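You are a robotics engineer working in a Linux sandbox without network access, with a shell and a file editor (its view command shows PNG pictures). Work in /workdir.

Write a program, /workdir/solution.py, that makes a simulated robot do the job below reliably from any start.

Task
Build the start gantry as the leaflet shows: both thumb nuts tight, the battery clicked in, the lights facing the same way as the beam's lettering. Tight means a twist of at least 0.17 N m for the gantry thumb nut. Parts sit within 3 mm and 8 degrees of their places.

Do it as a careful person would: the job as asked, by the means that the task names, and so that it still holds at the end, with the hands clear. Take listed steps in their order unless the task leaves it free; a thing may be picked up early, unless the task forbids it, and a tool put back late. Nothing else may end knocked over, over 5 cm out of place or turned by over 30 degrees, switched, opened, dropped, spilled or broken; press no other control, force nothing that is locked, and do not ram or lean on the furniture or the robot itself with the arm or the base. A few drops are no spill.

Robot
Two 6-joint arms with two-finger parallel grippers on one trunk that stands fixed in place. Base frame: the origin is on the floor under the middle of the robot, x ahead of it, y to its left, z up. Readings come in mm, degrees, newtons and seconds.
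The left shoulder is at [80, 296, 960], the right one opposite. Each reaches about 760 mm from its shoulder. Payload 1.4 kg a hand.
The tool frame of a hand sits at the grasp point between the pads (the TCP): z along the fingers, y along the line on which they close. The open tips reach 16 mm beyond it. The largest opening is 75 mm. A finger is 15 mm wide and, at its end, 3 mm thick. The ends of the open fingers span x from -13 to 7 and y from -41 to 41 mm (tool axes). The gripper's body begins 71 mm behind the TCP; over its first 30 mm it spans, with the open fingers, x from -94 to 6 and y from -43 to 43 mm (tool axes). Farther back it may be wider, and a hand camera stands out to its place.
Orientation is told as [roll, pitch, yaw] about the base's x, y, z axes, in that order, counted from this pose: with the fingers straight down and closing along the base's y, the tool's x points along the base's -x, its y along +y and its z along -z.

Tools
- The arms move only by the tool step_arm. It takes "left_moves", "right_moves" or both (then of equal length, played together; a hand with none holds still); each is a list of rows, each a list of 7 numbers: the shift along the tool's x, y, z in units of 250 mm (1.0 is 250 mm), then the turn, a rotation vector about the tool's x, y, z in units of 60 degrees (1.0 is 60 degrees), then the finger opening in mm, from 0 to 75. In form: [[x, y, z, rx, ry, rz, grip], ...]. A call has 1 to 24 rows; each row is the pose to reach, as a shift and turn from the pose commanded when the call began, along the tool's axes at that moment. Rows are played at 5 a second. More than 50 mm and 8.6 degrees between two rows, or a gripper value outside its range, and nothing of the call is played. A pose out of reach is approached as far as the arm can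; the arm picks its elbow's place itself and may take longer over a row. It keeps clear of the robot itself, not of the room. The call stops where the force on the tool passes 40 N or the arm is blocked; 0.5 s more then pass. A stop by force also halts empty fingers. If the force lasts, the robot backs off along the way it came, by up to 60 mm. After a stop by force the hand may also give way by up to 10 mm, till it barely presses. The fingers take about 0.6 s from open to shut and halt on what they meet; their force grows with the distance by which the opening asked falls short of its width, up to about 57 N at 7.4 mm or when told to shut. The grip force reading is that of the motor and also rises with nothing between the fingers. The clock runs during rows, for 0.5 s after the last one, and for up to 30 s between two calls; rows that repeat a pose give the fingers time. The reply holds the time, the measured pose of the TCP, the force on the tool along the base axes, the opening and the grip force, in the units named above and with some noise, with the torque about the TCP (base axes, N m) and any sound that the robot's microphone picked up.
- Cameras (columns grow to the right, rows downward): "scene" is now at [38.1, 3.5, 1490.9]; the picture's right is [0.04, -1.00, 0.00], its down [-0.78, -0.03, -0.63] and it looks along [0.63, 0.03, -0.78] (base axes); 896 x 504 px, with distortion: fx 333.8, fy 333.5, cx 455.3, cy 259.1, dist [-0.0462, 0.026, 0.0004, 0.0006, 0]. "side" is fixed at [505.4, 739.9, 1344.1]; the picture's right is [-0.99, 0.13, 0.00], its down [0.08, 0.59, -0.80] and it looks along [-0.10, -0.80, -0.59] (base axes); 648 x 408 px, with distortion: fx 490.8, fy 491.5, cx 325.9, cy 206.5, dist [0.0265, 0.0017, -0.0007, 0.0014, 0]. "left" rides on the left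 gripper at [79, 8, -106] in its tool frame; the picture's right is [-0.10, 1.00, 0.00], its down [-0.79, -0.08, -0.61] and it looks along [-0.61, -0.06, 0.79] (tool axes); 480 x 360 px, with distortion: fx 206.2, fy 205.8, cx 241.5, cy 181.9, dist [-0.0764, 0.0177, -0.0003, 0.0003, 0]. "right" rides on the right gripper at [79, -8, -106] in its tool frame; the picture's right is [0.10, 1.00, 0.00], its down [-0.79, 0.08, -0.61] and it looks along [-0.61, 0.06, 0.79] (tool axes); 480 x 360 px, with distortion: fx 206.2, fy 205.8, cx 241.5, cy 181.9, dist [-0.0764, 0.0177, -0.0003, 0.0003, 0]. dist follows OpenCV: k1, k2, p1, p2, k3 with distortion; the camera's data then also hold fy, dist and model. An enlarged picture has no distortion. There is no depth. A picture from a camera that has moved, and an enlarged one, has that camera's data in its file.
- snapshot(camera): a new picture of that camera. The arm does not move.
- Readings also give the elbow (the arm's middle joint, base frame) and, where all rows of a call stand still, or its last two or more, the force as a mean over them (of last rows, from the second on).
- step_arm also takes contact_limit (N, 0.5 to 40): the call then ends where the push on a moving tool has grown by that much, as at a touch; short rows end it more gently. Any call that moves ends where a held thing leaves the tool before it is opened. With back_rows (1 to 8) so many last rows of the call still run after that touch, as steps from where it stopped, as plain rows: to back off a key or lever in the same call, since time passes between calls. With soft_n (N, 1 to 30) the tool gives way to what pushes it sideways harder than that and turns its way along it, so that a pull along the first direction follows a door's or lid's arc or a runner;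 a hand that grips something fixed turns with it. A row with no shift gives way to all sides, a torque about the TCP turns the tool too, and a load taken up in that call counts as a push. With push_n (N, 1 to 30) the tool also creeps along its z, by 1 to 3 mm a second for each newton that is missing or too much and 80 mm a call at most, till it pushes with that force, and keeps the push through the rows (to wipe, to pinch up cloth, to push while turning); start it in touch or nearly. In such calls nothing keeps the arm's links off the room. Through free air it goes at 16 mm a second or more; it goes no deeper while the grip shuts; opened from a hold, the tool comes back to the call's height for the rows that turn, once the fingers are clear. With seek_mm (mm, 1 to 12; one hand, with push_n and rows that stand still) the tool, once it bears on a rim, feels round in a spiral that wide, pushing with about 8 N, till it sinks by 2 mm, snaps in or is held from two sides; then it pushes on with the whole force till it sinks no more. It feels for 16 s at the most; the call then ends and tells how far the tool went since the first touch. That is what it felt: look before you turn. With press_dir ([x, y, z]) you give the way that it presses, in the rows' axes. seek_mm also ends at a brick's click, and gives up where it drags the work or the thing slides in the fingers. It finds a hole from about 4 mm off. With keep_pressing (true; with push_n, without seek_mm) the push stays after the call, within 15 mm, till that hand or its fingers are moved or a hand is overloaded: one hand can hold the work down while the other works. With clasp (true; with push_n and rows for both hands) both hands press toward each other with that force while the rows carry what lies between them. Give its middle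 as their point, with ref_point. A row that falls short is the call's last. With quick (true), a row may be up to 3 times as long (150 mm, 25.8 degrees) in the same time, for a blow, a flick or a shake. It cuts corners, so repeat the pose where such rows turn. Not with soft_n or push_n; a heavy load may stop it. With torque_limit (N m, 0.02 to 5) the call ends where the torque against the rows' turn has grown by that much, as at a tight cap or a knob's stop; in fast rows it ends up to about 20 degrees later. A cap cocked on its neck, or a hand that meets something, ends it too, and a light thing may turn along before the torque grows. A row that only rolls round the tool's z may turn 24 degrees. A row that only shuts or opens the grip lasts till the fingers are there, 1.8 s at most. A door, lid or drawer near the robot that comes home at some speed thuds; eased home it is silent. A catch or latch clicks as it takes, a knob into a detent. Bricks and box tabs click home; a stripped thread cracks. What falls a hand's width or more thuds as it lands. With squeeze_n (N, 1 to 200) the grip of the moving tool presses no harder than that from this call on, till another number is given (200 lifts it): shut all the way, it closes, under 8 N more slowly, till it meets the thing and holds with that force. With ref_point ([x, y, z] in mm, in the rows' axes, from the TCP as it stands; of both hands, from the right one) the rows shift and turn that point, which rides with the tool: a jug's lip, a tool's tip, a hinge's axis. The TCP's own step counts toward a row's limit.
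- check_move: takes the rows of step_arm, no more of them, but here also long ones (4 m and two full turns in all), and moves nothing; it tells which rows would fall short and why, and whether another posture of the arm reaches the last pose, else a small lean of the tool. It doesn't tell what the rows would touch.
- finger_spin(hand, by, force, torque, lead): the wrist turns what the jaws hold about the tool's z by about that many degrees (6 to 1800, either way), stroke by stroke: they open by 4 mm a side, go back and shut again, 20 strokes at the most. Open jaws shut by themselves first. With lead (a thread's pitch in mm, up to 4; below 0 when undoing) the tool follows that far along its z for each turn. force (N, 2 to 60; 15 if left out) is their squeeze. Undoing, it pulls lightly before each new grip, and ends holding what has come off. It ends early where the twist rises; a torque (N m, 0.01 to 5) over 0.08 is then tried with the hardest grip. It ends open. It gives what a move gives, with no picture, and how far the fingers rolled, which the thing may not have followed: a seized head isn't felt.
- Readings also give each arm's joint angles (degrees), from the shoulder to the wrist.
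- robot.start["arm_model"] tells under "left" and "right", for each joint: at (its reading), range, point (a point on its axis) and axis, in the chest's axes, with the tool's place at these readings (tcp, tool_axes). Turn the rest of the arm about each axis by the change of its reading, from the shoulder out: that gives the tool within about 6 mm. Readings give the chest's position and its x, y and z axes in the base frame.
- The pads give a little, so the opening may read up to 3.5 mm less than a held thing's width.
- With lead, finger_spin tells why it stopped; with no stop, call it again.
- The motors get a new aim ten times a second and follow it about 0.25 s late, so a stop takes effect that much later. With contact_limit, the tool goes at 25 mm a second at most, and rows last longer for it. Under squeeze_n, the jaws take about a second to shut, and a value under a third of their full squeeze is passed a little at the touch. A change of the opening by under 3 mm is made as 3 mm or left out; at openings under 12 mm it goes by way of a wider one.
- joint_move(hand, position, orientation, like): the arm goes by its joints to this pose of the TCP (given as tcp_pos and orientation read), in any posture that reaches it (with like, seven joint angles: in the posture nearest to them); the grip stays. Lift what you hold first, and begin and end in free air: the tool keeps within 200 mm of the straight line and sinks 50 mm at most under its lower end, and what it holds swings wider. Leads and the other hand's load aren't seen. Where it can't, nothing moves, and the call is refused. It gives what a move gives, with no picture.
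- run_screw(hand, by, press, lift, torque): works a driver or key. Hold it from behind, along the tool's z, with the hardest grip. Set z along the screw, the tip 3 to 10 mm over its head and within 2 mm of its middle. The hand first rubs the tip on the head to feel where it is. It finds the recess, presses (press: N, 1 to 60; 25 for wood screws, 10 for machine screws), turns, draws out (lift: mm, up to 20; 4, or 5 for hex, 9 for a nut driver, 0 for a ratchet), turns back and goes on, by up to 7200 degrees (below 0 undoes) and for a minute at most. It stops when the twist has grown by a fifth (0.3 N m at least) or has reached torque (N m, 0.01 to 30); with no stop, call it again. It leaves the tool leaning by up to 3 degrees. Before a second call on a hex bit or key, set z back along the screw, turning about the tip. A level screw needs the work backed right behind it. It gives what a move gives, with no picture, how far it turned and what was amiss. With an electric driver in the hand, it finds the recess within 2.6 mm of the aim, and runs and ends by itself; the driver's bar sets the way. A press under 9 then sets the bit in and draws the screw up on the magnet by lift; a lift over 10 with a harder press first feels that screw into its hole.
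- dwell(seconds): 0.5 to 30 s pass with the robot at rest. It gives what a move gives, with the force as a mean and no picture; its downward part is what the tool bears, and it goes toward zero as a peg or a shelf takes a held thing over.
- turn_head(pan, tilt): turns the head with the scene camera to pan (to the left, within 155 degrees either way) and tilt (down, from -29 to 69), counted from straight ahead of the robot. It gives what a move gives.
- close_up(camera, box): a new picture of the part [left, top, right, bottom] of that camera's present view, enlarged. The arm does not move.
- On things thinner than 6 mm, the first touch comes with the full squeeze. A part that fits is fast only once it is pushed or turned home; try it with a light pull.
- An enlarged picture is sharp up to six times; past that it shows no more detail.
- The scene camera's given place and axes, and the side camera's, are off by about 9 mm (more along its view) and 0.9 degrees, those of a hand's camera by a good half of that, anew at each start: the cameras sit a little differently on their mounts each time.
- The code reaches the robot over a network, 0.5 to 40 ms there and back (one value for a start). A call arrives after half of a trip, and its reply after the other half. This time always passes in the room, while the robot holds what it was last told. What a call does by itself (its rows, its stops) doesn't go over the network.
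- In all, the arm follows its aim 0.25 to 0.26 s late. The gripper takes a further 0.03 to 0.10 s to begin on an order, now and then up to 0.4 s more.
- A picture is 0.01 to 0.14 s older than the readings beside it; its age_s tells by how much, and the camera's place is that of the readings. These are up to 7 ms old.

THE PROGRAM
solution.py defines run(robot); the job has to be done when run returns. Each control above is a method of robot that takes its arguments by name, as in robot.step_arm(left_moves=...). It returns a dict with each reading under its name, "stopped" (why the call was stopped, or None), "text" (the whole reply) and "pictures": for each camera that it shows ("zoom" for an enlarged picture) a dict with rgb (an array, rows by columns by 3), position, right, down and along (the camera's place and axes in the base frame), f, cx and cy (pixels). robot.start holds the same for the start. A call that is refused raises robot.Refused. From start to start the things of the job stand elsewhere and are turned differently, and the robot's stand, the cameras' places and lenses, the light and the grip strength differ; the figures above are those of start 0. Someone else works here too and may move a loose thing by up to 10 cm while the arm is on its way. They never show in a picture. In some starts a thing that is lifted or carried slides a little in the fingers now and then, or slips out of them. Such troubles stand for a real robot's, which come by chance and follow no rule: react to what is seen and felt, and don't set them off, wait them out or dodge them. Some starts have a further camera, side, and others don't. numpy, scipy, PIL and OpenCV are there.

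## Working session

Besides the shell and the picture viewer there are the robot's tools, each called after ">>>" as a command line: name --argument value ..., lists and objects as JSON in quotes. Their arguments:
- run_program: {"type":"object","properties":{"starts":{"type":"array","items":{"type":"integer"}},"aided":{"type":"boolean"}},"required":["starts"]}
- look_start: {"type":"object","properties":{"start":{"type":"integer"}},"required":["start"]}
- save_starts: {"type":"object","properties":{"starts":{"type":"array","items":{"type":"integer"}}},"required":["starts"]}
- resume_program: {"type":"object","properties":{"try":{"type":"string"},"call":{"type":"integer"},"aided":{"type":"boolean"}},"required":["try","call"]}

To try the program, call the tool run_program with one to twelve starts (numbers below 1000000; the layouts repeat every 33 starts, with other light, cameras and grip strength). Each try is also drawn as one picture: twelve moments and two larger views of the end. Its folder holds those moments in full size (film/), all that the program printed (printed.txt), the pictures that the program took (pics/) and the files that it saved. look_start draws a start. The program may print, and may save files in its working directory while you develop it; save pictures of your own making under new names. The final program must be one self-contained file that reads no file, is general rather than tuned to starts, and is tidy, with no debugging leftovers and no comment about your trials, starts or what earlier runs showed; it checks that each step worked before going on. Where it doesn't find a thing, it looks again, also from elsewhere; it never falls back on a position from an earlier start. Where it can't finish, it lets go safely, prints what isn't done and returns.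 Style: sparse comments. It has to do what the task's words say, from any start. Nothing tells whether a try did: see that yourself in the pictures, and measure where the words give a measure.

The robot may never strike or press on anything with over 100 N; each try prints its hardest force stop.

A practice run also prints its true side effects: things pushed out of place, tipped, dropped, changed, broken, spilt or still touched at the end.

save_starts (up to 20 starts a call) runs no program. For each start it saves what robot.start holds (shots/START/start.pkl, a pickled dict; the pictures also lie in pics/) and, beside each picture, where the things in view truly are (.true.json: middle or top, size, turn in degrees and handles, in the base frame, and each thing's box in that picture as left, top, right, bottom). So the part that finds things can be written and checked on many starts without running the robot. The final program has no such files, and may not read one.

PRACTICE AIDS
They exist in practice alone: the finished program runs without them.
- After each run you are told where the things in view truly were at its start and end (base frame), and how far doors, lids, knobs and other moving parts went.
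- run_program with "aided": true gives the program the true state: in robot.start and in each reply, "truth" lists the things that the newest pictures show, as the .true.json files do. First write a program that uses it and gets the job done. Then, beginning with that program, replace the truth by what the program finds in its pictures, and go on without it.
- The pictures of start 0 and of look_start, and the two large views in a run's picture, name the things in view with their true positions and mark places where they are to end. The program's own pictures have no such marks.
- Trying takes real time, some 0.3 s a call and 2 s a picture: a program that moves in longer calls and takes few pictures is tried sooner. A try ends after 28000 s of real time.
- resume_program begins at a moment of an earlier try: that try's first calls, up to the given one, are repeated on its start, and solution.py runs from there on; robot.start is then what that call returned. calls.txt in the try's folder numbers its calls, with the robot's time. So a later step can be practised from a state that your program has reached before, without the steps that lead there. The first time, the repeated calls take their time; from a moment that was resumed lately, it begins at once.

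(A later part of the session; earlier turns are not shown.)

```bash
cd /workdir && cat src/c_vision.py src/d_belief.py
```

```text
# ---------------------------------------------------------------- pictures

def soft(x):
    return 1 / (1 + np.exp(-np.clip(x, -20, 20)))


class View:
    """An undistorted picture with its camera; `pose` has the picture's right, down and along as its axes."""

    def __init__(self, picture, pose, wood):
        self.pose, self.f = pose, picture['f']
        self.middle = np.array([picture['cx'], picture['cy']])
        image = cv2.GaussianBlur(picture['rgb'].astype(np.float32) + 5, (0, 0), 0.7)
        self.size = np.array(image.shape[1::-1])
        some = image[::4, ::4].reshape(-1, 3)
        u, v = np.log(some[:, 0] / some[:, 1]), np.log(some[:, 2] / some[:, 1])
        woody = (u > 0.07) & (u < 0.4) & (v < -0.3) & (v > -0.62) & (some[:, 1] > 90)
        self.wood = np.median(some[woody], axis=0) if woody.mean() > 0.2 else np.asarray(wood)
        self.image = image * (np.array([200, 162, 106]) / self.wood).astype(np.float32)
        self.tone = np.sqrt(self.image)
        self.maps = {}

    def colour(self, kind):
        """How much each pixel looks like that colour, from 0 to 1."""
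        if kind not in self.maps:
            r, g, b = cv2.split(self.image)
            u, v, light = np.log(r / g), np.log(b / g), np.maximum(r, g)
            plain = soft((0.36 - (u - v)) / 0.04) * soft((0.3 - np.hypot(u, v + 0.08)) / 0.04)
            self.maps[kind] = {
                ANY: lambda: np.full_like(r, 0.5),
                RED: lambda: soft((u - 0.4) / 0.04) * soft((v + 0.58 * u) / 0.05),
                ORANGE: lambda: soft((u - 0.42) / 0.03) * soft((-0.58 * u - v) / 0.05) * soft((v + 1.1 + u) / 0.1),
                YELLOW: lambda: soft((0.5 - u) / 0.04) * soft((u + 0.08) / 0.03) * soft((-0.5 - 1.2 * abs(u) - v) / 0.06),
                GREEN: lambda: soft((-0.18 - u) / 0.04) * soft((-0.24 - v) / 0.04),
                TEAL: lambda: soft((-0.4 - u) / 0.07) * soft((v + 0.28) / 0.05) * soft((0.12 - v) / 0.05),
                BLUE: lambda: soft((v - 0.16) / 0.04) * soft((v - u - 0.25) / 0.05),
                GREY: lambda: plain * soft((light - 62) / 8),
                WHITE: lambda: soft((0.46 - (u - v)) / 0.04) * soft((u + 0.2) / 0.04) * soft((light - 105) / 12),
                DARK: lambda: soft((62 - light) / 7 + plain * 8) * soft((0.65 - np.hypot(u, v)) / 0.08),
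                SHADE: lambda: soft((0.62 * cv2.blur(light, (41, 41)) - light) / 8),
                CHEQUER: lambda: 2 * np.minimum(*(self.blurred(soft(x / 10) * soft((60 - r + b) / 6), 6)
                                                  for x in (b - 150, 90 - light))),
                WOOD: lambda: soft((u - v - 0.42) / 0.04) * soft((0.42 - u) / 0.03) * soft((u - 0.05) / 0.03)
                * soft((v + 0.88) / 0.05) * soft((light - 60) / 8),
            }[kind]().astype(np.float32)
        return self.maps[kind]

    def blurred(self, image, mm):
        """Blurs by so many millimetres on the table."""
        side = int(1.6 * mm * self.f / (self.pose[2, 3] - TABLE)) | 1
        for _ in range(3):
            image = cv2.blur(image, (side, side))
        return image

    def project(self, points):
        c = (np.atleast_2d(points) - self.pose[:3, 3]) @ self.pose[:3, :3]
        depth = np.maximum(c[:, 2], 1.0)
        return c[:, :2] / depth[:, None] * self.f + self.middle, depth

    def holds(self, uv, margin=2):
        u, v = uv[..., 0], uv[..., 1]
        return (u > margin) & (v > margin) & (u < self.size[0] - 1 - margin) & (v < self.size[1] - 1 - margin)

    def ray(self, uv):
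        return unit(lifted((np.atleast_2d(uv) - self.middle) / self.f, 1) @ self.pose[:3, :3].T)

    def on_plane(self, uv, z):
        d = self.ray(uv)
        return self.pose[:3, 3] + d * ((z - self.pose[2, 3]) / d[:, 2:])

    def hidden(self, points, blockers):
        out = np.zeros(len(points), bool)
        for shape, T in blockers:
            back = inv(T)
            out |= shape.hides(apply(back, points), apply(back, self.pose[:3, 3]))
        return out


def sample(image, uv):
    return cv2.remap(image, uv.astype(np.float32), None, cv2.INTER_LINEAR, borderMode=cv2.BORDER_REPLICATE)


def model_edges(view, shape, T, blockers):
    """The model's edge samples in sight, with their places, the ways across them and how they are seen."""
    E, eye = shape.edges, apply(inv(T), view.pose[:3, 3])
    sight = unit(eye - E[:, :3])
    f1, f2 = (sight * E[:, 6:9]).sum(1), (sight * E[:, 9:12]).sum(1)
    painted = (E[:, 6:9] * E[:, 9:12]).sum(1) > 0.999
    outline = f1 * f2 < 0
    keep = outline | ((np.minimum(f1, f2) > 0.12) & (E[:, 16] > 0))
    E, sight, border = E[keep], sight[keep], (outline | painted)[keep]
    index = np.nonzero(keep)[0]  #D
    across = np.cross(E[:, 3:6], sight)
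    slant = np.linalg.norm(across, axis=1)
    across = unit(across) * np.sign((across * E[:, 12:15]).sum(1))[:, None]
    P = E[:, :3] + E[:, 15:16] * np.where(border[:, None], across, unit(E[:, 12:15]))
    W = apply(T, P)
    keep = view.holds(view.project(W)[0], 3) & (slant > 0.2)
    keep[keep] = ~shape.hides(P[keep] + 0.3 * sight[keep], eye)
    keep[keep] = ~view.hidden(W[keep], blockers)
    global INDEX; INDEX = index[keep]  #D
    return (a[keep] for a in (E, P, across, border, slant))


def probes(view, shape, T, blockers=(), every=1):
    """Pixel, area and colour of the skin samples in sight; with an area below 0, of those round the outline."""
    S, eye = shape.skin[::every], apply(inv(T), view.pose[:3, 3])
    facing = (unit(eye - S[:, :3]) * S[:, 3:6]).sum(1)
    keep = (facing > 0.05) & (S[:, 7] != ANY)
    keep[keep] = ~shape.hides(S[keep, :3], eye)
    E, P, across, border, slant = (a[::2] for a in model_edges(view, shape, T, ()))
    P = P + 0.9 * shape.grain * across
    outside = border & (E[:, 17] != ANY)
    P = 2 * P - eye
    outside[outside] = ~shape.hides(P[outside], eye)
    W = apply(T, np.vstack([S[keep, :3], P[outside]]))
    area = np.r_[(S[:, 6] * facing)[keep] * every, -3 * shape.grain * (E[:, 18] * slant)[outside]]
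    seen = ~view.hidden(W, blockers)
    return view.project(W[seen])[0], area[seen], np.r_[S[keep, 7], E[outside, 17]][seen].astype(int)


def match(view, shape, T, shifts=np.zeros((1, 2)), blockers=(), every=1):
    """For each shift in pixels: the area that has its expected colour, less the area that has not."""
    uv, area, kind = probes(view, shape, T, blockers, every)
    score = np.zeros(len(shifts))
    for k in np.unique(kind):
        at, own = uv[kind == k][None] + shifts[:, None], area[kind == k]
        score += ((2 * sample(view.colour(k), at) - (own > 0)) * view.holds(at)) @ own
    return score, np.maximum(area, 0) @ view.holds(uv) + 1e-6


def seen_edges(view, shape, T, blockers, span):
    """The model's edge samples in sight, each with the picture's edges found within `span` mm across it."""
    E, P, across, border, slant = model_edges(view, shape, T, blockers)
    if len(E) < 6:
        return None
    W, across = apply(T, P), across @ T[:3, :3].T
    uv, depth = view.project(W)
    along = view.project(W + 0.1 * E[:, 3:6] @ T[:3, :3].T)[0] - uv
    normal = unit(np.c_[along[:, 1], -along[:, 0]])
    normal *= np.sign(((view.project(W + 0.1 * across)[0] - uv) * normal).sum(1))[:, None]
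    scale = view.f / depth
    half = int(max(4, span * np.median(scale) + 3))
    steps = np.arange(-half, half + 1.0)
    at = uv[:, None] + steps[None, :, None] * normal[:, None]
    along = unit(along)[:, None]
    tone = sum(sample(view.tone, at + k * along) for k in (-1.2, 0, 1.2)) / 3
    slope = np.linalg.norm(tone[:, 2:] - tone[:, :-2], axis=2) * view.holds(at[:, 1:-1], 1)
    before, here, after = slope[:, :-2], slope[:, 1:-1], slope[:, 2:]
    strength = np.where((here > before) & (here >= after), here ** 2 / (here ** 2 + 0.9 ** 2), 0)
    offset = steps[2:-2] + 0.5 * (before - after) / np.minimum(before - 2 * here + after, -1e-6) * (strength > 0)
    kind = E[:, 17].astype(int)
    for k in np.unique(kind[kind != ANY]):
        rows = kind == k
        like = sample(view.colour(k), at[rows])
        inner, outer = like[:, :-4], like[:, 4:]
        strength[rows] *= (0.1 + 0.9 * inner) * np.where(border[rows, None], 1 - 0.7 * outer, 0.2 + 0.8 * outer)
    best = np.argsort(-strength, axis=1)[:, :6]
    global LAST; LAST = INDEX, (P - E[:, :3]) / np.maximum(E[:, 15:16], 1e-9)  #D
    return dict(P=P, uv=uv, normal=normal, scale=scale, length=E[:, 18] * slant,
                weight=np.minimum(E[:, 18] * slant * scale / 6, 1),
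                offset=np.take_along_axis(offset, best, 1), strength=np.take_along_axis(strength, best, 1))


def edge_terms(view, e, T, width):
    """Residuals in mm, their derivatives by a nudge of T, their weights, and how well each sample is backed."""
    W = apply(T, e['P'])
    uv, depth = view.project(W)
    miss = e['offset'] - ((uv - e['uv']) * e['normal']).sum(1)[:, None]
    sigma = np.maximum(width * e['scale'], 0.7)[:, None]
    share = e['strength'] * np.exp(-0.5 * (miss / sigma) ** 2)
    total = share.sum(1)
    residual = (share * miss).sum(1) / (total + 1e-9) / e['scale']
    slope = np.c_[e['normal'], -((uv - view.middle) * e['normal']).sum(1) / view.f] @ view.pose[:3, :3].T
    J = np.c_[slope, np.cross(W - T[:3, 3], slope)]
    backing = total / (total + 0.1)
    noise = 0.25 ** 2 + (0.8 / e['scale']) ** 2 + 0.3 * width ** 2
    return residual, J, e['weight'] * backing / noise, backing


Fit = collections.namedtuple('Fit', 'score pose information backed length coloured')


def fit(views, shape, T, prior, blockers=(), width=1.6, expected=None):
    """Moves T till the shape's edges lie on the pictures', starting `width` mm wide; `prior` is an information."""
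    expected = T if expected is None else expected
    for width in np.geomspace(width, 0.2, max(2, round(math.log2(width / 0.1)))):
        found = [(v, seen_edges(v, shape, T, blockers, 2.5 * width)) for v in views]
        found = [(v, e) for v, e in found if e is not None]
        if not found:
            return Fit(-1e3, T, np.zeros((6, 6)), 0.0, 0.0, 0.0)
        for _ in range(5):
            r, J, w, backing = (np.concatenate(a) for a in zip(*(edge_terms(v, e, T, width) for v, e in found)))
            H = (J.T * w) @ J
            T = nudged(T, np.linalg.solve(H + prior, (J.T * w) @ r + prior @ gap(expected, T)))
    length = np.concatenate([e['length'] for _, e in found])
    (colour,), area = match(views[0], shape, T, blockers=blockers)
    off = gap(T, expected)
    return Fit(length @ (backing - 0.5) + colour / 12 - off @ prior @ off, T, H, np.average(backing, weights=length),
               length.sum(), colour / area)


def slide(view, shape, T, span, blockers=(), level=False):
    """Shifts T across the view, or over the table, to where its colours match best."""
    for reach, n in ((span, 8), (span / 6, 3)):
        centre = apply(T, shape.centre)
        a, b = (EX, EY) if level else view.pose[:3, :2].T
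        grid = np.array([i * a + j * b for i in range(-n, n + 1) for j in range(-n, n + 1)]) * reach / n
        score, _ = match(view, shape, T, view.project(centre + grid)[0] - view.project(centre)[0], blockers)
        T = tf(grid[np.argmax(score - 0.2 * np.linalg.norm(grid, axis=1))]) @ T
    return T


def resting(shape, R, xy):
    """The pose of a shape that lies on the table, turned by R, with its middle over xy."""
    low = (shape.corners @ R.T)[:, 2].min()
    return tf(np.r_[np.asarray(xy)[:2] - (R @ shape.centre)[:2], TABLE - low], R)


def guesses(view, shape, rests, heart, point, span, blockers, keep):
    """The resting poses whose colours match best, with the shape's `heart` about in line with a point."""
    found = []
    every = max(1, len(shape.skin) // 600) | 1
    grid = np.array([(i, j, 0) for i in range(-6, 7) for j in range(-6, 7)]) * span / 6
    for R, period in rests:
        centre = view.on_plane(view.project(point)[0], apply(resting(shape, R, (0, 0)), heart)[2])[0]
        shifts = view.project(centre + grid)[0] - view.project(centre)[0]
        for yaw in np.linspace(0, period * RAD, math.ceil(period / min(20, 600 / shape.reach)), endpoint=False):
            T = tf(centre, rz(yaw) @ R) @ tf(-heart)
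            score, _ = match(view, shape, T, shifts, blockers, every)
            found.append((score.max(), tf(grid[score.argmax()]) @ T))
    found.sort(key=lambda f: -f[0])
    best = []
    for _, T in found:
        if len(best) < keep and all(np.linalg.norm(gap(T, B)[3:]) > 25 * RAD for B in best):
            best.append(T)
    return best


# ---------------------------------------------------------------- what is believed about the arms and the parts

# Per joint: zero error, give under load, play in the gears, and what is left over at each pose.
JOINT_ERRORS = np.array([[0] * 6, [0, 0.03, 0.18, 0.1, 0.4, 0.3], [-0.16, -0.07, -0.02, -0.05, -0.1, -0.12], [0] * 6]) * RAD
JOINT_DOUBTS = np.array([[1, 1.5, 2, 2.5, 1.5, 2], [0, 0.05, 0.12, 0.2, 0.3, 0.3], [0.03] * 6,
                         [0.06, 0.04, 0.04, 0.06, 0.08, 0.1]]) * RAD


class Belief:
    """A Kalman filter over the joints' errors and a tree of frames: the robot, its cameras and the things."""

    def __init__(self):
        self.cov = np.zeros((0, 0))
        self.slot, self.parent, self.local = {}, {}, {}
        self.errors, self.read, self.play = {}, {}, {}
        self.put('robot', None, tf(), variance((0, 0, 2), (0.05, 0.05, 0)))
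        for hand in SIDE:
            self.reset(hand, np.diag(JOINT_DOUBTS.ravel() ** 2))
            self.errors[hand], self.play[hand] = JOINT_ERRORS.copy(), np.zeros(6)

    def reset(self, name, cov):
        if name not in self.slot:
            self.slot[name] = np.arange(len(cov)) + len(self.cov)
            self.cov = np.pad(self.cov, (0, len(cov)))
        at = self.slot[name]
        self.cov[at], self.cov[:, at] = 0, 0
        self.cov[np.ix_(at, at)] = cov

    def put(self, name, parent, T, cov):
        self.reset(name, cov)
        self.parent[name], self.local[name] = parent, T

    def loosen(self, name, cov, about=(0, 0, 0)):
        """Allows for an unseen move of a thing, turning about a point of its own."""
        M = lever(-self.local[name][:3, :3] @ about)
        self.cov[np.ix_(self.slot[name], self.slot[name])] += M @ cov @ M.T

    def moved(self, hand, q, last_way=None):
        """Takes new joint readings; `last_way` is the step by which a long move ended."""
        step = q - self.read.get(hand, q)
        self.read[hand] = q
        self.play[hand] = np.clip(self.play[hand] + step / (0.15 * RAD), -1, 1)
        if last_way is not None:
            self.play[hand] = np.where(abs(last_way) > 0.5 * RAD, np.sign(last_way), self.play[hand])
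        keep = np.exp(-abs(step) / (0.4 * RAD))
        zeros, rest = self.slot[hand][:6], self.slot[hand][18:]
        self.errors[hand][3] *= keep
        self.cov[rest] *= keep[:, None]
        self.cov[:, rest] *= keep
        self.cov[rest, rest] += (1 - keep ** 2) * JOINT_DOUBTS[3] ** 2
        self.cov[zeros, zeros] += (0.02 * RAD) ** 2 * abs(step).max()

    def misreading(self, hand, q, play):
        """By how much the joints truly stand beyond their readings there."""
        zero, give, slack, _ = self.errors[hand]
        return zero + give * loads(hand, q) + slack * play

    def joints(self, hand):
        q = self.read[hand]
        return q + self.misreading(hand, q, self.play[hand]) + self.errors[hand][3]

    def frame(self, name):
        """A frame's pose in the room, and how that is nudged by the filter's errors."""
        G = np.zeros((6, len(self.cov)))
        if name is None:
            return tf(), G
        if name in SIDE:
            q, parent = self.joints(name), 'robot'
            factors = np.r_[np.ones(6), loads(name, self.read[name]), self.play[name], np.ones(6)]
            local, own = fk(name, q), np.tile(jacobian(name, q), 4) * factors
        else:
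            parent, local, own = self.parent[name], self.local[name], np.eye(6)
        outer, G = self.frame(parent)
        G = lever(outer[:3, :3] @ local[:3, 3]) @ G
        G[:, self.slot[name]] += axes(outer) @ own
        return outer @ local, G

    def pose(self, name):
        if name in SIDE:
            return self.local['robot'] @ fk(name, self.joints(name))
        return tf() if name is None else self.pose(self.parent[name]) @ self.local[name]

    def between(self, observer, name):
        """A frame's pose in the observer's frame, and how that is nudged by the filter's errors."""
        (C, GC), (T, GT) = self.frame(observer), self.frame(name)
        return inv(C) @ T, axes(C).T @ (GT - lever(T[:3, 3] - C[:3, 3]) @ GC)

    def doubt(self, observer, name):
        """The covariance of a frame's pose against the observer's, in the room's axes."""
        A = axes(self.pose(observer)) @ self.between(observer, name)[1]
        return A @ self.cov @ A.T

    def excuse(self, observer, name, off):
        """Allows for a sighting that is much farther off than expected. Returns the noise to add to it."""
        cov = np.outer(off, off) + np.diag(off ** 2)
        free = np.zeros(6) if name in SIDE else np.ones(6) if self.parent[name] else np.array([1, 1, 0, 0, 0, 1])
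        if free.any():
            A = axes(self.pose(self.parent[name]))
            self.loosen(name, A.T @ (cov * np.outer(free, free)) @ A)
        return cov * np.outer(1 - free, 1 - free)

    def shift(self, change):
        for name, at in self.slot.items():
            if name in SIDE:
                self.errors[name] += change[at].reshape(4, 6)
            else:
                self.local[name] = nudged(self.local[name], change[at])

    def observe(self, observer, name, seen, information):
        """Takes a pose that was measured in the observer's frame and axes."""
        change = np.zeros(len(self.cov))
        for _ in range(2):
            T, A = self.between(observer, name)
            gain = self.cov @ A.T @ np.linalg.solve(np.eye(6) + information @ A @ self.cov @ A.T, information)
            more = gain @ (gap(seen, T) + A @ change) - change
            self.shift(more)
            change += more
        self.cov -= gain @ A @ self.cov
        self.cov = (self.cov + self.cov.T) / 2

    def hand_over(self, name, parent):
        """From now on the thing rides with this parent."""
        T, A = self.between(parent, name)
        F = np.eye(len(self.cov))
        F[self.slot[name]] = A
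        self.cov = F @ self.cov @ F.T
        self.parent[name], self.local[name] = parent, T

    def relabel(self, name, symmetry):
        """Names a thing's pose by another of the poses that look the same."""
        at, M = self.slot[name], lever(self.local[name][:3, :3] @ symmetry[:3, 3])
        self.cov[at] = M @ self.cov[at]
        self.cov[:, at] = self.cov[:, at] @ M.T
        self.local[name] = self.local[name] @ symmetry
```

```bash
cd /workdir && cat src/e_arm.py
```

```text
# ---------------------------------------------------------------- moving the arms

# By joint, backward and forward: how far it trails its command, and the least one-row pulse that moves it.
TRAIL = np.array([[0.35, 1.3, 1.25, 0.95, 0.9, 0.9], [0.35, 1.3, 0.8, 0.9, 0.9, 0.9]]) * RAD
PULSE = np.array([[1.2, 2.05, 1.9, 1.0, 1.25, 1.15], [1.2, 1.55, 1.5, 1.0, 1.25, 1.15]]) * RAD
PULSE_GAIN = np.array([0.2, 0.57, 0.63, 0.29, 0.36, 0.33])
PULSE_NOISE = np.array([0.12, 0.06, 0.07, 0.04, 0.04, 0.04]) * RAD
STIFFNESS = np.array([80, 80, 80, 10, 10, 10.0])
JOINTS = np.arange(6)
CHOICES = np.array(list(itertools.product((0, 1), repeat=6))[1:], bool)


class Trouble(Exception):
    """A step went wrong."""


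class Changed(Trouble):
    """Things are not as they were planned for."""


class Stopped(Trouble):
    """The robot ended a move early."""


def play(orders, **options):
    """Plays commanded joint angles, one a row, on one arm or on both; each comes with the way in which it ends."""
    poses = {arm: [arm.aim] for arm in orders}
    for row in zip(*(fk(arm.hand, np.array(commands)) for arm, (commands, _) in orders.items())):
        gaps = [gap(T, poses[arm][-1]) for arm, T in zip(orders, row)]
        n = max(math.ceil(max(np.linalg.norm(d[:3]) / 48, np.linalg.norm(d[3:]) / (8.3 * RAD), 1)) for d in gaps)
        for arm, d in zip(orders, gaps):
            poses[arm] += [nudged(poses[arm][-1], d * (k + 1) / n) for k in range(n)]
    count = len(poses[arm])
    for first in range(1, count, 24):
        for arm in orders:
            steps = inv(arm.aim) @ np.array(poses[arm][first:first + 24])
            options[arm.hand + '_moves'] = np.array([[*(T[:3, 3] / 250), *(rotvec(T) / (60 * RAD)), arm.grip]
                                                     for T in steps]).tolist()
        try:
            reply = arm.robot.step_arm(**options)
        except arm.robot.Refused as refusal:
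            raise Trouble(f'a move was refused: {refusal}') from None
        for arm, (_, way) in orders.items():
            arm.aim = poses[arm][first:first + 24][-1]
            arm.take(reply, way if first + 24 >= count and not reply['stopped'] else None)
        if reply['stopped']:
            for arm in orders:
                arm.regain()
            raise Stopped(reply['stopped'])


class Arm:
    """Moves one arm in its true joint angles, allowing for friction."""

    def __init__(self, robot, belief, hand):
        self.robot, self.belief, self.hand = robot, belief, hand
        self.aim = read_pose(robot.start, hand)
        self.grip = min(75.0, robot.start[hand + '_width'])
        self.trail, self.pulse = TRAIL.copy(), PULSE.copy()
        self.take(robot.start)

    def take(self, reply, last_way=None):
        self.reply, self.width = reply, reply[self.hand + '_width']
        self.belief.moved(self.hand, read_joints(reply, self.hand), last_way)

    @property
    def q(self):
        return self.belief.joints(self.hand)

    @property
    def read(self):
        return self.belief.read[self.hand]

    @property
    def pose(self):
        return self.belief.pose(self.hand)

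    def solve(self, T):
        return ik(self.hand, inv(self.belief.local['robot']) @ T)

    def send(self, commands, last_way=None, **options):
        play({self: (commands, last_way)}, **options)

    def regain(self):
        """Sets the commanded pose to the measured one."""
        position, orientation = (list(self.reply[self.hand + key]) for key in ('_tcp_pos', '_orientation'))
        self.aim = read_pose(self.reply, self.hand)
        try:
            self.take(self.robot.joint_move(hand=self.hand, position=position, orientation=orientation))
        except self.robot.Refused:
            pass

    def fingers(self, width, **options):
        rows = 2 + round(abs(width - self.width) / 30)
        self.grip = float(width)
        self.send([self.read] * rows, **options)

    def commands(self, path, force=0.0):
        """Commands that lead the joints through these angles, and then let the push go; also the last way taken.

        On the way the tool bears up, or below 0 down, with that force."""
        commands, here, way = [], self.q, np.zeros(6)
        for q in path:
            way = np.where(way * (q - here) > 0, way + q - here, q - here)
            sense = np.clip(way / (0.25 * RAD), -1, 1)
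            wanted = q - self.belief.misreading(self.hand, q, sense)
            if force:
                wanted += jacobian(self.hand, q)[2] * force / 1000 / STIFFNESS
            commands.append(wanted + sense * self.trail[(sense > 0).astype(int), JOINTS])
            here = q
        return commands + commands[-1:] * 2 + [wanted], way

    def follow(self, corners, speed=45.0, **options):
        """Goes through these joint angles at about `speed` mm a row."""
        path = [self.q]
        for q in corners:
            d = gap(fk(self.hand, q), fk(self.hand, path[-1]))
            n = max(np.linalg.norm(d[:3]), 6 * np.linalg.norm(d[3:]) / RAD, 5 * abs(q - path[-1]).max() / RAD, 1) / speed
            path += list(np.linspace(path[-1], q, math.ceil(n) + 1)[1:])
        commands, way = self.commands(path[1:])
        self.send(commands, way, **options)
        late = np.clip((commands[-1] - self.read) * np.sign(way), -0.5 * RAD, 0.5 * RAD)
        self.trail[(way > 0).astype(int), JOINTS] += 0.15 * late * (abs(way) > 3 * RAD)
        self.trail = np.clip(self.trail, 0.4 * TRAIL, 1.8 * TRAIL)

    def path(self, poses):
        path = self.solve(np.array(poses))
        if room(path).min() < -3:
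            raise Trouble(f"a pose is out of the {self.hand} arm's reach")
        return path

    def line(self, *poses, speed=15.0, **options):
        """Takes the tool straight from pose to pose."""
        steps = [self.pose]
        for T in poses:
            start, d = steps[-1], gap(T, steps[-1])
            n = math.ceil(max(np.linalg.norm(d[:3]), 3 * np.linalg.norm(d[3:]) / RAD, 1) / speed)
            steps += [nudged(start, d * (k + 1) / n) for k in range(n)]
        self.follow(self.path(steps[1:]), **options)

    def miss(self, T, point, tolerance):
        """How far the tool is from a pose, at a point of its own, in tolerances."""
        here = self.pose
        return np.r_[apply(T, point) - apply(here, point), gap(T, here)[3:]] / tolerance

    def settle(self, T, point=(0, 0, 0), across=0.8, up=1.2, tilt=1.5, yaw=1.5, tries=6):
        """Edges up to a pose by short pulses, which move the joints by less than they would slip."""
        tolerance = np.array([across, across, up, tilt * RAD, tilt * RAD, yaw * RAD])
        for _ in range(tries):
            miss = self.miss(T, point, tolerance)
            if abs(miss).max() < 1:
                return True
            J = jacobian(self.hand, self.q, apply(self.pose, point)) / tolerance[:, None]
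            effect, plans = np.linalg.norm(J, axis=0), []
            for used in CHOICES:
                step = np.zeros(6)
                A = J[:, used]
                step[used] = np.linalg.solve(A.T @ A + np.diag((0.2 * effect[used]) ** 2), A.T @ miss)
                noise = effect * (PULSE_NOISE + 0.2 * abs(step)) * used
                plans.append((((J @ step - miss) ** 2).sum() + (noise ** 2).sum(), step))
            step = min(plans, key=lambda plan: plan[0])[1]
            if abs(step).max() > 1.2 * RAD:
                self.line(T)
            else:
                self.tap(step)
        return abs(self.miss(T, point, tolerance)).max() < 1

    def tap(self, step):
        start, forward = self.read, (step > 0).astype(int)
        while True:
            push = np.sign(step) * (self.pulse[forward, JOINTS] + abs(step) / PULSE_GAIN)
            d = gap(fk(self.hand, start + push), self.aim)
            if abs(step).max() < 0.05 * RAD or (np.linalg.norm(d[:3]) < 46 and np.linalg.norm(d[3:]) < 8 * RAD):
                break
            step = step * 0.85
        self.send([start + push, start + step])
        short = np.clip((abs(step) - (self.read - start) * np.sign(step)) / PULSE_GAIN, -0.6 * RAD, 0.6 * RAD)
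        self.pulse[forward, JOINTS] += 0.45 * short * (step != 0)
        self.pulse = np.clip(self.pulse, 0.5 * PULSE, 2 * PULSE)

    def sink(self, depth, point=(0, 0, 0)):
        """Lowers a point of the tool softly, by the shoulder alone. Returns how far it sank."""
        before = apply(self.pose, point)
        step = np.zeros(6)
        step[1] = -depth / jacobian(self.hand, self.q, before)[2, 1]
        lead = np.sign(step) * self.trail[int(depth > 0)]
        self.send([self.read + lead + step * k for k in (0.3, 0.65, 1, 1)])
        return before[2] - apply(self.pose, point)[2]

    def strain(self, force, point=(0, 0, 0), torque=(0, 0, 0)):
        """How far the commands must lead the joints for a point of the tool to push so, in N and N m."""
        J = jacobian(self.hand, self.q, apply(self.pose, point))
        return J.T @ np.r_[np.asarray(force) / 1000, torque] / STIFFNESS

    def press(self, force, point=(0, 0, 0)):
        start, lead = self.read, self.strain(-force * EZ, point)
        self.send([start + lead * k for k in (0.3, 0.6, 1, 1)])

    def relax(self):
        self.send([self.read] * 2)

    def wiggle(self, point, radius, force):
        """Rubs a point of the tool round a widening circle, with a light push down."""
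        J = jacobian(self.hand, self.q, apply(self.pose, point))[:2, 3:5]
        start, push = self.read, self.strain(-force * EZ, point)
        push[1] = max(push[1], self.pulse[1, 1] + 0.3 * RAD)
        rows = []
        for a in np.linspace(0, 6 * math.pi, 19):
            step = np.zeros(6)
            reach = self.trail[1, 3:5] + radius * (0.4 + 0.1 * a / math.pi) / np.maximum(np.linalg.norm(J, axis=0), 120)
            step[3:] = np.r_[reach * (math.cos(a), math.sin(a)), 2 * RAD * math.sin(1.5 * a)]
            rows.append(start + push + step)
        self.send(rows + [start + push] * 2)
```

```bash
cd /workdir && cat src/f_eyes.py
```

```text
# ---------------------------------------------------------------- the things

UPRIGHT, OVER = np.eye(3), rx(math.pi)
FACE_UP, FACE_DOWN, LEFT_DOWN, RIGHT_DOWN = (r(a * RAD) for r, a in ((rx, -90), (rx, 90), (ry, -90), (ry, 90)))
ANY_FACE = [(R, 360) for R in (UPRIGHT, FACE_UP, FACE_DOWN, LEFT_DOWN, RIGHT_DOWN, OVER)]


def spins(n):
    return np.array([tf(R=rz(2 * math.pi * k / n)) for k in range(n)])


class Thing:
    """A shape with what is needed to find it and to handle it.

    Its colour shows along a spine of some girth. `rests` pairs each tilt in which it can lie with the turn that
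    repeats it, `tippy` is the cost of putting it down so, and `twins` are the turns that leave it looking the same.
    A pinch is an axis, two corners 1 mm inside the block that the fingers take, and the points to take it at.
    """

    def __init__(self, shape, colour, spine, girth, rests, pinches=(), twins=spins(1), tippy=(0,) * 6):
        self.shape, self.colour, self.girth, self.rests = shape, colour, girth, rests
        self.pinches, self.twins, self.tippy = pinches, twins, tippy
        self.spine = np.atleast_2d(np.array(spine, float))


def all_things():
    def along(a, b, n=8):
        return np.linspace(a, b, n)

    never = np.inf
    things = {
        'leaflet': Thing(leaflet_shape(), WHITE, along((-210, 0, 0), (210, 0, 0)), 10, [(rz(-110 * RAD), 40)]),
        'base': Thing(base_shape(), CHEQUER, along((-90, 0, 5), (90, 0, 5)), 18, [(UPRIGHT, 180)], twins=spins(2)),
        'beam': Thing(beam_shape(), BLUE, along((-130, 0, 10), (130, 0, 10)), 12, ANY_FACE[:3] + ANY_FACE[5:],
                      [(axis, (-50, -12, 1), (50, 12, 15), [(x, 0, 8)]) for axis, x in ((1, -2), (2, -13))],
                      tippy=(0, 0, 0, never)),
        'rack': Thing(rack_shape(), SHADE, along((-78, 0, 16), (78, 0, 16), 4), 5, [(rz(60 * RAD), 60)], twins=spins(2)),
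        'battery': Thing(battery_shape(), DARK, (0, 0, 23), 12, ANY_FACE[1:] + ANY_FACE[:1],
                         [(axis, (-12, -7.5, 1), (12, 7.5, 45), [(0, 0, 24), (0, 0, 36)]) for axis in (0, 1)],
                         tippy=(0, never, 0.5, 0.5, never, 0.2)),
        'flag': Thing(flag_shape(), WHITE, (0, 0, 22), 8, ANY_FACE[:4],
                      [(axis, (-8, -8, 13), (8, 8, 33), [(0, 0, 25)]) for axis in (0, 1)], tippy=(2, 0, 0, never))}
    for name, colour in (('red', RED), ('yellow', YELLOW), ('green', GREEN)):
        things[name + ' light'] = Thing(light_shape(colour), colour, (0, 0, 26), 11, ANY_FACE,
                                        [(0, (-11, -9, 13), (11, 9, 39), [(0, 0, 29)]),
                                         (1, (-9, -12, 17), (9, 9, 37), [(0, -1.5, 29)])], tippy=(1, 0, 0.3, 0, 0, 0))
    for number in '12':
        things['tower ' + number] = Thing(
            tower_shape(), GREY, along((0, 0, 10), (0, 0, 110)), 11, [(UPRIGHT, 90), (LEFT_DOWN, 180)],
            [(1, (-12, -11, 0), (12, 11, 120), [(0, 0, 108), (0, 0, 92), (0, 0, 70)])],
            np.vstack([spins(4), spins(4) @ tf((0, 0, TOWER), OVER)]), (0, never))
    for number in '12':
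        things['nut ' + number] = Thing(nut_shape(), ORANGE, (0, 0, 8), 10, [(UPRIGHT, 1), (FACE_UP, 180)],
                                        [(1, (-5, -11.6, 0), (5, 11.6, 12), [(0, 0, 7.6)])], spins(24), (0, never))
    return things


# ---------------------------------------------------------------- looking

MOUNT = np.array([79.5, 7.75, -106.35])
SCENE = 'scene camera'
hand_model = functools.lru_cache(8)(lambda halves: hand_shape(halves / 2))


class Eyes:
    """Takes pictures, and brings the belief in line with what they show."""

    def __init__(self, robot, belief, arms, things):
        self.robot, self.belief, self.arms, self.things = robot, belief, arms, things
        self.known, self.phantoms, self.wood = [], [], (195, 158, 104)
        self.lenses = {name + ' camera': picture for name, picture in robot.start['pictures'].items()}
        for hand in SIDE:
            M = inv(read_pose(robot.start, hand)) @ camera_pose(self.lenses[hand + ' camera'])
            belief.put(hand + ' camera', hand, tf(MOUNT * (1, SIDE[hand], 1), M[:3, :3]), variance((4.5, 3, 5.5), 0.45))

    def face_table(self):
        self.robot.turn_head(pan=0, tilt=56)
        picture = self.robot.snapshot(camera='scene')['pictures']['scene']
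        self.belief.put(SCENE, 'robot', camera_pose(picture), variance(8, 0.8))

    def shape(self, name):
        return hand_model(round(2 * self.arms[name].width)) if name in SIDE else self.things[name].shape

    def corners(self, name):
        return apply(self.belief.pose(name), self.shape(name).corners)

    def picture(self, camera, points=None, margin=0.0):
        """An enlarged picture that holds these points and `margin` mm round them; without points, the whole view."""
        lens, C = self.lenses[camera], self.belief.pose(camera)
        size = np.array(lens['rgb'].shape[1::-1])
        low, high = np.zeros(2), size
        if points is not None:
            c = apply(inv(C), np.atleast_2d(points))
            depth = np.maximum(c[:, 2:], 20)
            xy = c[:, :2] / depth
            r2 = np.minimum((xy ** 2).sum(1, keepdims=True), 2.5)
            k1, k2 = lens.get('dist', (0, 0))[:2]
            uv = xy * (1 + k1 * r2 + k2 * r2 ** 2) * lens['f'] + (lens['cx'], lens['cy'])
            pad = margin * lens['f'] / depth
            low, high = np.clip((uv - pad).min(0), 0, size), np.clip((uv + pad).max(0), 0, size)
        half = size / 2 * np.clip(((high - low) / size).max(), 1 / 6, 1)
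        middle = np.clip((low + high) / 2, half, size - half)
        box = [int(v) for v in np.r_[middle - half, middle + half]]
        view = View(self.robot.close_up(camera=camera.split()[0], box=box)['pictures']['zoom'], C, self.wood)
        view.camera, self.wood = camera, view.wood
        return view

    def blockers(self, view, name, centre, reach):
        """What may stand between the camera and a ball."""
        eye, found = view.pose[:3, 3], []
        way, distance = unit(centre - eye), np.linalg.norm(centre - eye)
        for other in self.known + list(SIDE):
            if other == name:
                continue
            shape, T = self.shape(other), self.belief.pose(other)
            if other in SIDE and not view.camera.startswith(other):
                shape, T = Balls(*arm_balls(other, self.arms[other].q, self.arms[other].width)), tf()
            d = apply(T, shape.centre) - eye
            t = np.clip(d @ way, 0, distance)
            if np.linalg.norm(d - t * way) < shape.reach + reach * t / distance:
                found.append((shape, T))
        return found

    def spread(self, camera, name):
        """By how many millimetres the thing's outline may be off across the view."""
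        T, shape = self.belief.pose(name), self.shape(name)
        cov, eye = self.belief.doubt(camera, name), self.belief.pose(camera)[:3, 3]
        worst = 0.0
        for p in apply(T, shape.centre + 0.5 * np.diag(np.ptp(shape.corners, axis=0))) if name not in SIDE else [T[:3, 3]]:
            way = unit(p - eye)
            A = (np.eye(3) - np.outer(way, way)) @ lever(p - T[:3, 3])[:3]
            worst = max(worst, np.linalg.eigvalsh(A @ cov @ A.T)[-1])
        return math.sqrt(worst)

    def measure(self, views, name, least=0.6, start=None):
        """Fits a known thing in the pictures: True if it is there, False if it isn't, None if it is out of sight."""
        camera, shape, T = views[0].camera, self.shape(name), self.belief.pose(name)
        for view in views:
            view.pose = self.belief.pose(camera)
        blockers = self.blockers(views[0], name, apply(T, shape.centre), shape.reach + 20)
        if probes(views[0], shape, T, blockers, 3)[1].clip(0).sum() < 60:
            return None
        cov, spread = self.belief.doubt(camera, name), self.spread(camera, name)
        prior = np.linalg.inv(3 * cov + variance(0.3, 0.15))
        best = fit(views, shape, T if start is None else start, prior, blockers, np.clip(1.5 * spread, 0.8, 2.4), T)
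        if best.length < 25:
            return None
        if spread > 1.6 or best.backed < least + 0.1:
            sight = unit(T[:3, 3] - views[0].pose[:3, 3])
            twist = 1.2 * math.sqrt(sight @ cov[3:, 3:] @ sight)
            for k in (0, -1, 1) if twist * shape.reach > 3 else (0,):
                start = nudged(T, np.r_[0, 0, 0, k * twist * cov[3:, 3:] @ sight / (sight @ cov[3:, 3:] @ sight)])
                start = slide(views[0], shape, start, 4 + 3 * spread, blockers)
                best = max(best, fit(views, shape, start, prior, blockers, 2.4, T), key=lambda f: f.score)
        self.trace(views, name, best, blockers)  #D
        if best.backed < least or best.coloured < -0.35:
            return False
        self.accept(camera, name, best)
        return True

    def gone(self, view, name):
        """Whether a picture shows the thing's place, without the thing."""
        shape, T = self.shape(name), self.belief.pose(name)
        view.pose, centre = self.belief.pose(view.camera), apply(T, shape.centre)
        blockers = self.blockers(view, name, centre, shape.reach + 10)
        uv, area, _ = probes(view, shape, T)
        distance = np.linalg.norm(centre - view.pose[:3, 3])
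        if not view.holds(uv, 8).all() or distance > 2.2 * view.f or centre[2] > view.pose[2, 3] - 0.4 * distance:
            return False
        T = slide(view, shape, T, 3 + 3 * self.spread(view.camera, name), blockers)
        (score,), seen = match(view, shape, T, blockers=blockers)
        return seen > 0.7 * area.clip(0).sum() and score < -0.15 * seen

    def accept(self, camera, name, seen):
        C = self.belief.pose(camera)
        noise = np.linalg.inv(seen.information + np.linalg.inv(variance(1e3, 1e3))) + variance(0.1, 0.06)
        off = gap(seen.pose, self.belief.pose(name))
        surprise = off @ np.linalg.solve(self.belief.doubt(camera, name) + noise, off)
        if surprise > 25:
            noise = noise + self.belief.excuse(camera, name, off)
        self.belief.observe(camera, name, inv(C) @ seen.pose, np.linalg.inv(axes(C).T @ noise @ axes(C)))

    def check_fingers(self, hand):
        view = self.picture(hand + ' camera', [apply(self.belief.pose(hand), (0, y, z))
                                               for y in (-40, 40) for z in (-40, 16)], 10)
        return self.measure([view], hand)

    def overview(self):
        return self.picture(SCENE, [(x, y, TABLE) for x in (170, 850) for y in (-620, 560)])

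    def find_table(self, view):
        """Finds the table by its far edge and right end, and the leaflet by the notch that it makes in that edge."""
        grid = np.stack(np.meshgrid(np.arange(200, 1000, 4.0), np.arange(-800, 600, 4.0)), -1)
        uv = view.project(lifted(grid.reshape(-1, 2), TABLE))[0].reshape(grid.shape)
        wood = cv2.morphologyEx((sample(view.colour(WOOD), uv) * view.holds(uv) > 0.5).astype(np.uint8),
                                cv2.MORPH_OPEN, np.ones((5, 5)))
        labels = cv2.connectedComponents(wood)[1]
        top = labels == np.bincount(labels[labels > 0], minlength=2)[1:].argmax() + 1
        if top.sum() < 4000:
            raise Trouble('the table was not seen')
        edge = np.array([row[on][-1] for row, on in zip(grid, top) if on.any()])
        R = max((rz(a * RAD)[:2, :2] for a in np.arange(-15, 15.1, 0.5)),
                key=lambda R: np.exp(-abs(edge @ R[:, 0] - np.percentile(edge @ R[:, 0], 88)) / 5).sum())
        corner = R @ (np.percentile(edge @ R[:, 0], 88), np.percentile(grid[top] @ R[:, 1], 0.3))
        T = tf(np.r_[corner, TABLE], rz(heading(R)))
        seen = fit([view], table_shape(), T, np.linalg.inv(variance((15, 15, 4), (0.4, 0.4, 2))), (), 16)
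        self.trace([view], 'table', seen, ())  #D
        self.belief.put('table', None, T, variance((40, 40, 0.1), (0.01, 0.01, 10)))
        self.accept(SCENE, 'table', seen._replace(information=np.linalg.inv(variance((4, 4, 8), (2, 2, 0.5)))))
        depth, along = ((edge - corner) @ R).T
        notch = (depth < -70) & (depth > -300) & (along > 60) & (along < TABLE_WIDTH - 60)
        if notch.sum() > 40:
            self.find(view, 'leaflet', [np.r_[np.median(edge[notch], axis=0), TABLE]])

    def on_table(self, points, margin):
        x, y, _ = apply(inv(self.belief.pose('table')), points).T
        return (x < -margin) & (x > margin - TABLE_DEPTH) & (y > margin) & (y < TABLE_WIDTH - margin)

    def suspects(self, view, name, count):
        """The spots on the table where a picture shows the thing's colour, and no known thing accounts for it."""
        thing, free = self.things[name], np.ones(view.size[::-1], np.float32)
        for other in self.known:
            for block, half in self.shape(other).blocks if other != name else ():
                uv, depth = view.project(apply(self.belief.pose(other) @ block, (half + 1.5) * CUBE))
                if depth.min() > 20:
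                    cv2.fillConvexPoly(free, cv2.convexHull(uv.astype(np.int32)), 0.4 * (other[:-1] == name[:-1]))
        heat = view.colour(thing.colour) * free
        heat = view.blurred(heat, 0.6 * thing.girth) - 1.5 * view.blurred(heat, 2.2 * thing.girth)
        heat *= np.minimum(4 * view.blurred(view.colour(WOOD), 3 * thing.girth), 1)
        for hand, arm in self.arms.items():
            P, radii = arm_balls(hand, arm.q, arm.width)
            radii = radii + 3 + 2 * math.sqrt(np.trace(self.belief.doubt(view.camera, hand)[:3, :3]) / 3)
            for (u, v), depth, radius in zip(*view.project(P), radii):
                if depth > 2 * radius + 20:
                    cv2.circle(heat, (int(u), int(v)), int(radius * view.f / depth), 0, -1)
        step = min(8, thing.girth)
        grid = lifted(np.stack(np.meshgrid(np.arange(150, 900, step), np.arange(-650, 620, step)), -1).reshape(-1, 2), 0)
        grid = grid[self.on_table(grid, 0)]
        reach = np.linalg.norm(thing.spine[-1] - thing.spine[0]) / 2
        best, spots = np.zeros(len(grid)), grid.copy()
        for R, period in thing.rests[:2 if thing.colour == GREY else 1]:
            level = reach > 0 and abs((R @ unit(thing.spine[-1] - thing.spine[0]))[2]) < 0.5
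            span = min(period, 180) * RAD
            for yaw in np.linspace(0, span, math.ceil(span * reach / thing.girth * 1.5) if level else 1, endpoint=False):
                spine = apply(resting(thing.shape, rz(yaw) @ R, (0, 0)), thing.spine)
                uv = view.project((grid[:, None] + spine).reshape(-1, 3))[0].reshape(len(grid), -1, 2)
                score = np.sqrt((sample(heat, uv.swapaxes(0, 1)).T * view.holds(uv)).clip(0)).mean(1) ** 2
                spots[score > best] = grid[score > best] + spine.mean(0)
                best = np.maximum(best, score)
        for other in self.known:
            if other != name and other[:-1] == name[:-1]:
                best[np.linalg.norm((spots - self.corners(other).mean(0))[:, :2], axis=1) < 24] = 0
        for other, point in self.phantoms:
            if other[:-1] == name[:-1] and view.camera == SCENE:
                best[np.linalg.norm((spots - point)[:, :2], axis=1) < 20] *= 0.1
        found = []
        while len(found) < count and best.max() > 0.03:
            found.append(spots[best.argmax()].copy())
            best[np.linalg.norm((spots - found[-1])[:, :2], axis=1) < 30 + 0.4 * reach] = 0
        return found

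    def identify(self, view, name, point, span, believed=None):
        """The best fit of a thing that rests on the table near a point; its usual and its believed pose count more."""
        thing = self.things[name]
        blockers = self.blockers(view, name, point, thing.shape.reach + span)
        starts = guesses(view, thing.shape, thing.rests, thing.spine.mean(0), point, span, blockers, min(8, 2 * len(thing.rests)))
        tried = [self.examine(view, name, T, span, blockers) for T in starts + [believed] * (believed is not None)]

        def merit(f):
            usual = f.pose[2, :3] @ thing.rests[0][0][2] > 0.9
            return f.score + (usual + (believed is not None and f is tried[-1])) * (4 + 0.05 * f.length)

        best = max(tried, key=merit)
        self.trace([view], name, best, blockers, tried)  #D
        return best

    def examine(self, view, name, T, span, blockers):
        shape = self.shape(name)
        T = slide(view, shape, T, span / 5, blockers, level=True)
        prior = np.linalg.inv(variance((10, 10, 5), (1.5, 1.5, 12)))
        return fit([view], shape, T, prior, blockers, 1.5 + shape.reach / 60)

    def find(self, view, name, points=None):
        """Searches a picture for a thing that rests on the table, and looks closer at what may be it."""
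        thing, found = self.things[name], []
        view.pose = self.belief.pose(view.camera)
        span = 12 + 0.2 * thing.shape.reach
        for point in points or self.suspects(view, name, 4):
            close = self.picture(view.camera, point, span + (1.1 if len(thing.spine) > 1 else 1.5) * thing.shape.reach)
            found.append(self.identify(close, name, point, span))
            if found[-1].backed > 0.7 and found[-1].coloured > 0.3 and found[-1].length > 60:
                break
        found = [f for f in found if f.backed > D('minb', 0.55) and f.coloured > 0 and f.length > 40]
        if found:
            self.lay(view.camera, name, max(found, key=lambda f: f.score))
        return bool(found)

    def lay(self, camera, name, seen):
        """Starts afresh with a thing that was seen resting on the table."""
        self.belief.put(name, None, seen.pose, np.zeros((6, 6)))
        self.lay_as_is(name, 40, 30)
        self.accept(camera, name, seen)
        if name not in self.known:
            self.known.append(name)

    def lay_as_is(self, name, shift=3, yaw=5):
        shape, T = self.shape(name), self.belief.pose(name)
        R = max((R for R, _ in self.things[name].rests), key=lambda R: max(R[2] @ (T @ S)[2, :3] for S in self.things[name].twins))
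        T = T @ max(self.things[name].twins[::-1], key=lambda S: round(R[2] @ (T @ S)[2, :3], 3) + 1e-4 * np.trace(S))
        self.belief.put(name, None, resting(shape, rz(heading(T[:3, :3] @ R.T)) @ R, apply(T, shape.centre)), np.zeros((6, 6)))
        lying = R[2, 2] < 0.9
        self.belief.loosen(name, variance((shift, shift, 0.3 + 0.3 * lying), (0.2 + lying, 0.2 + lying, yaw)), shape.centre)

    def trace(self, *a): pass  #D
```

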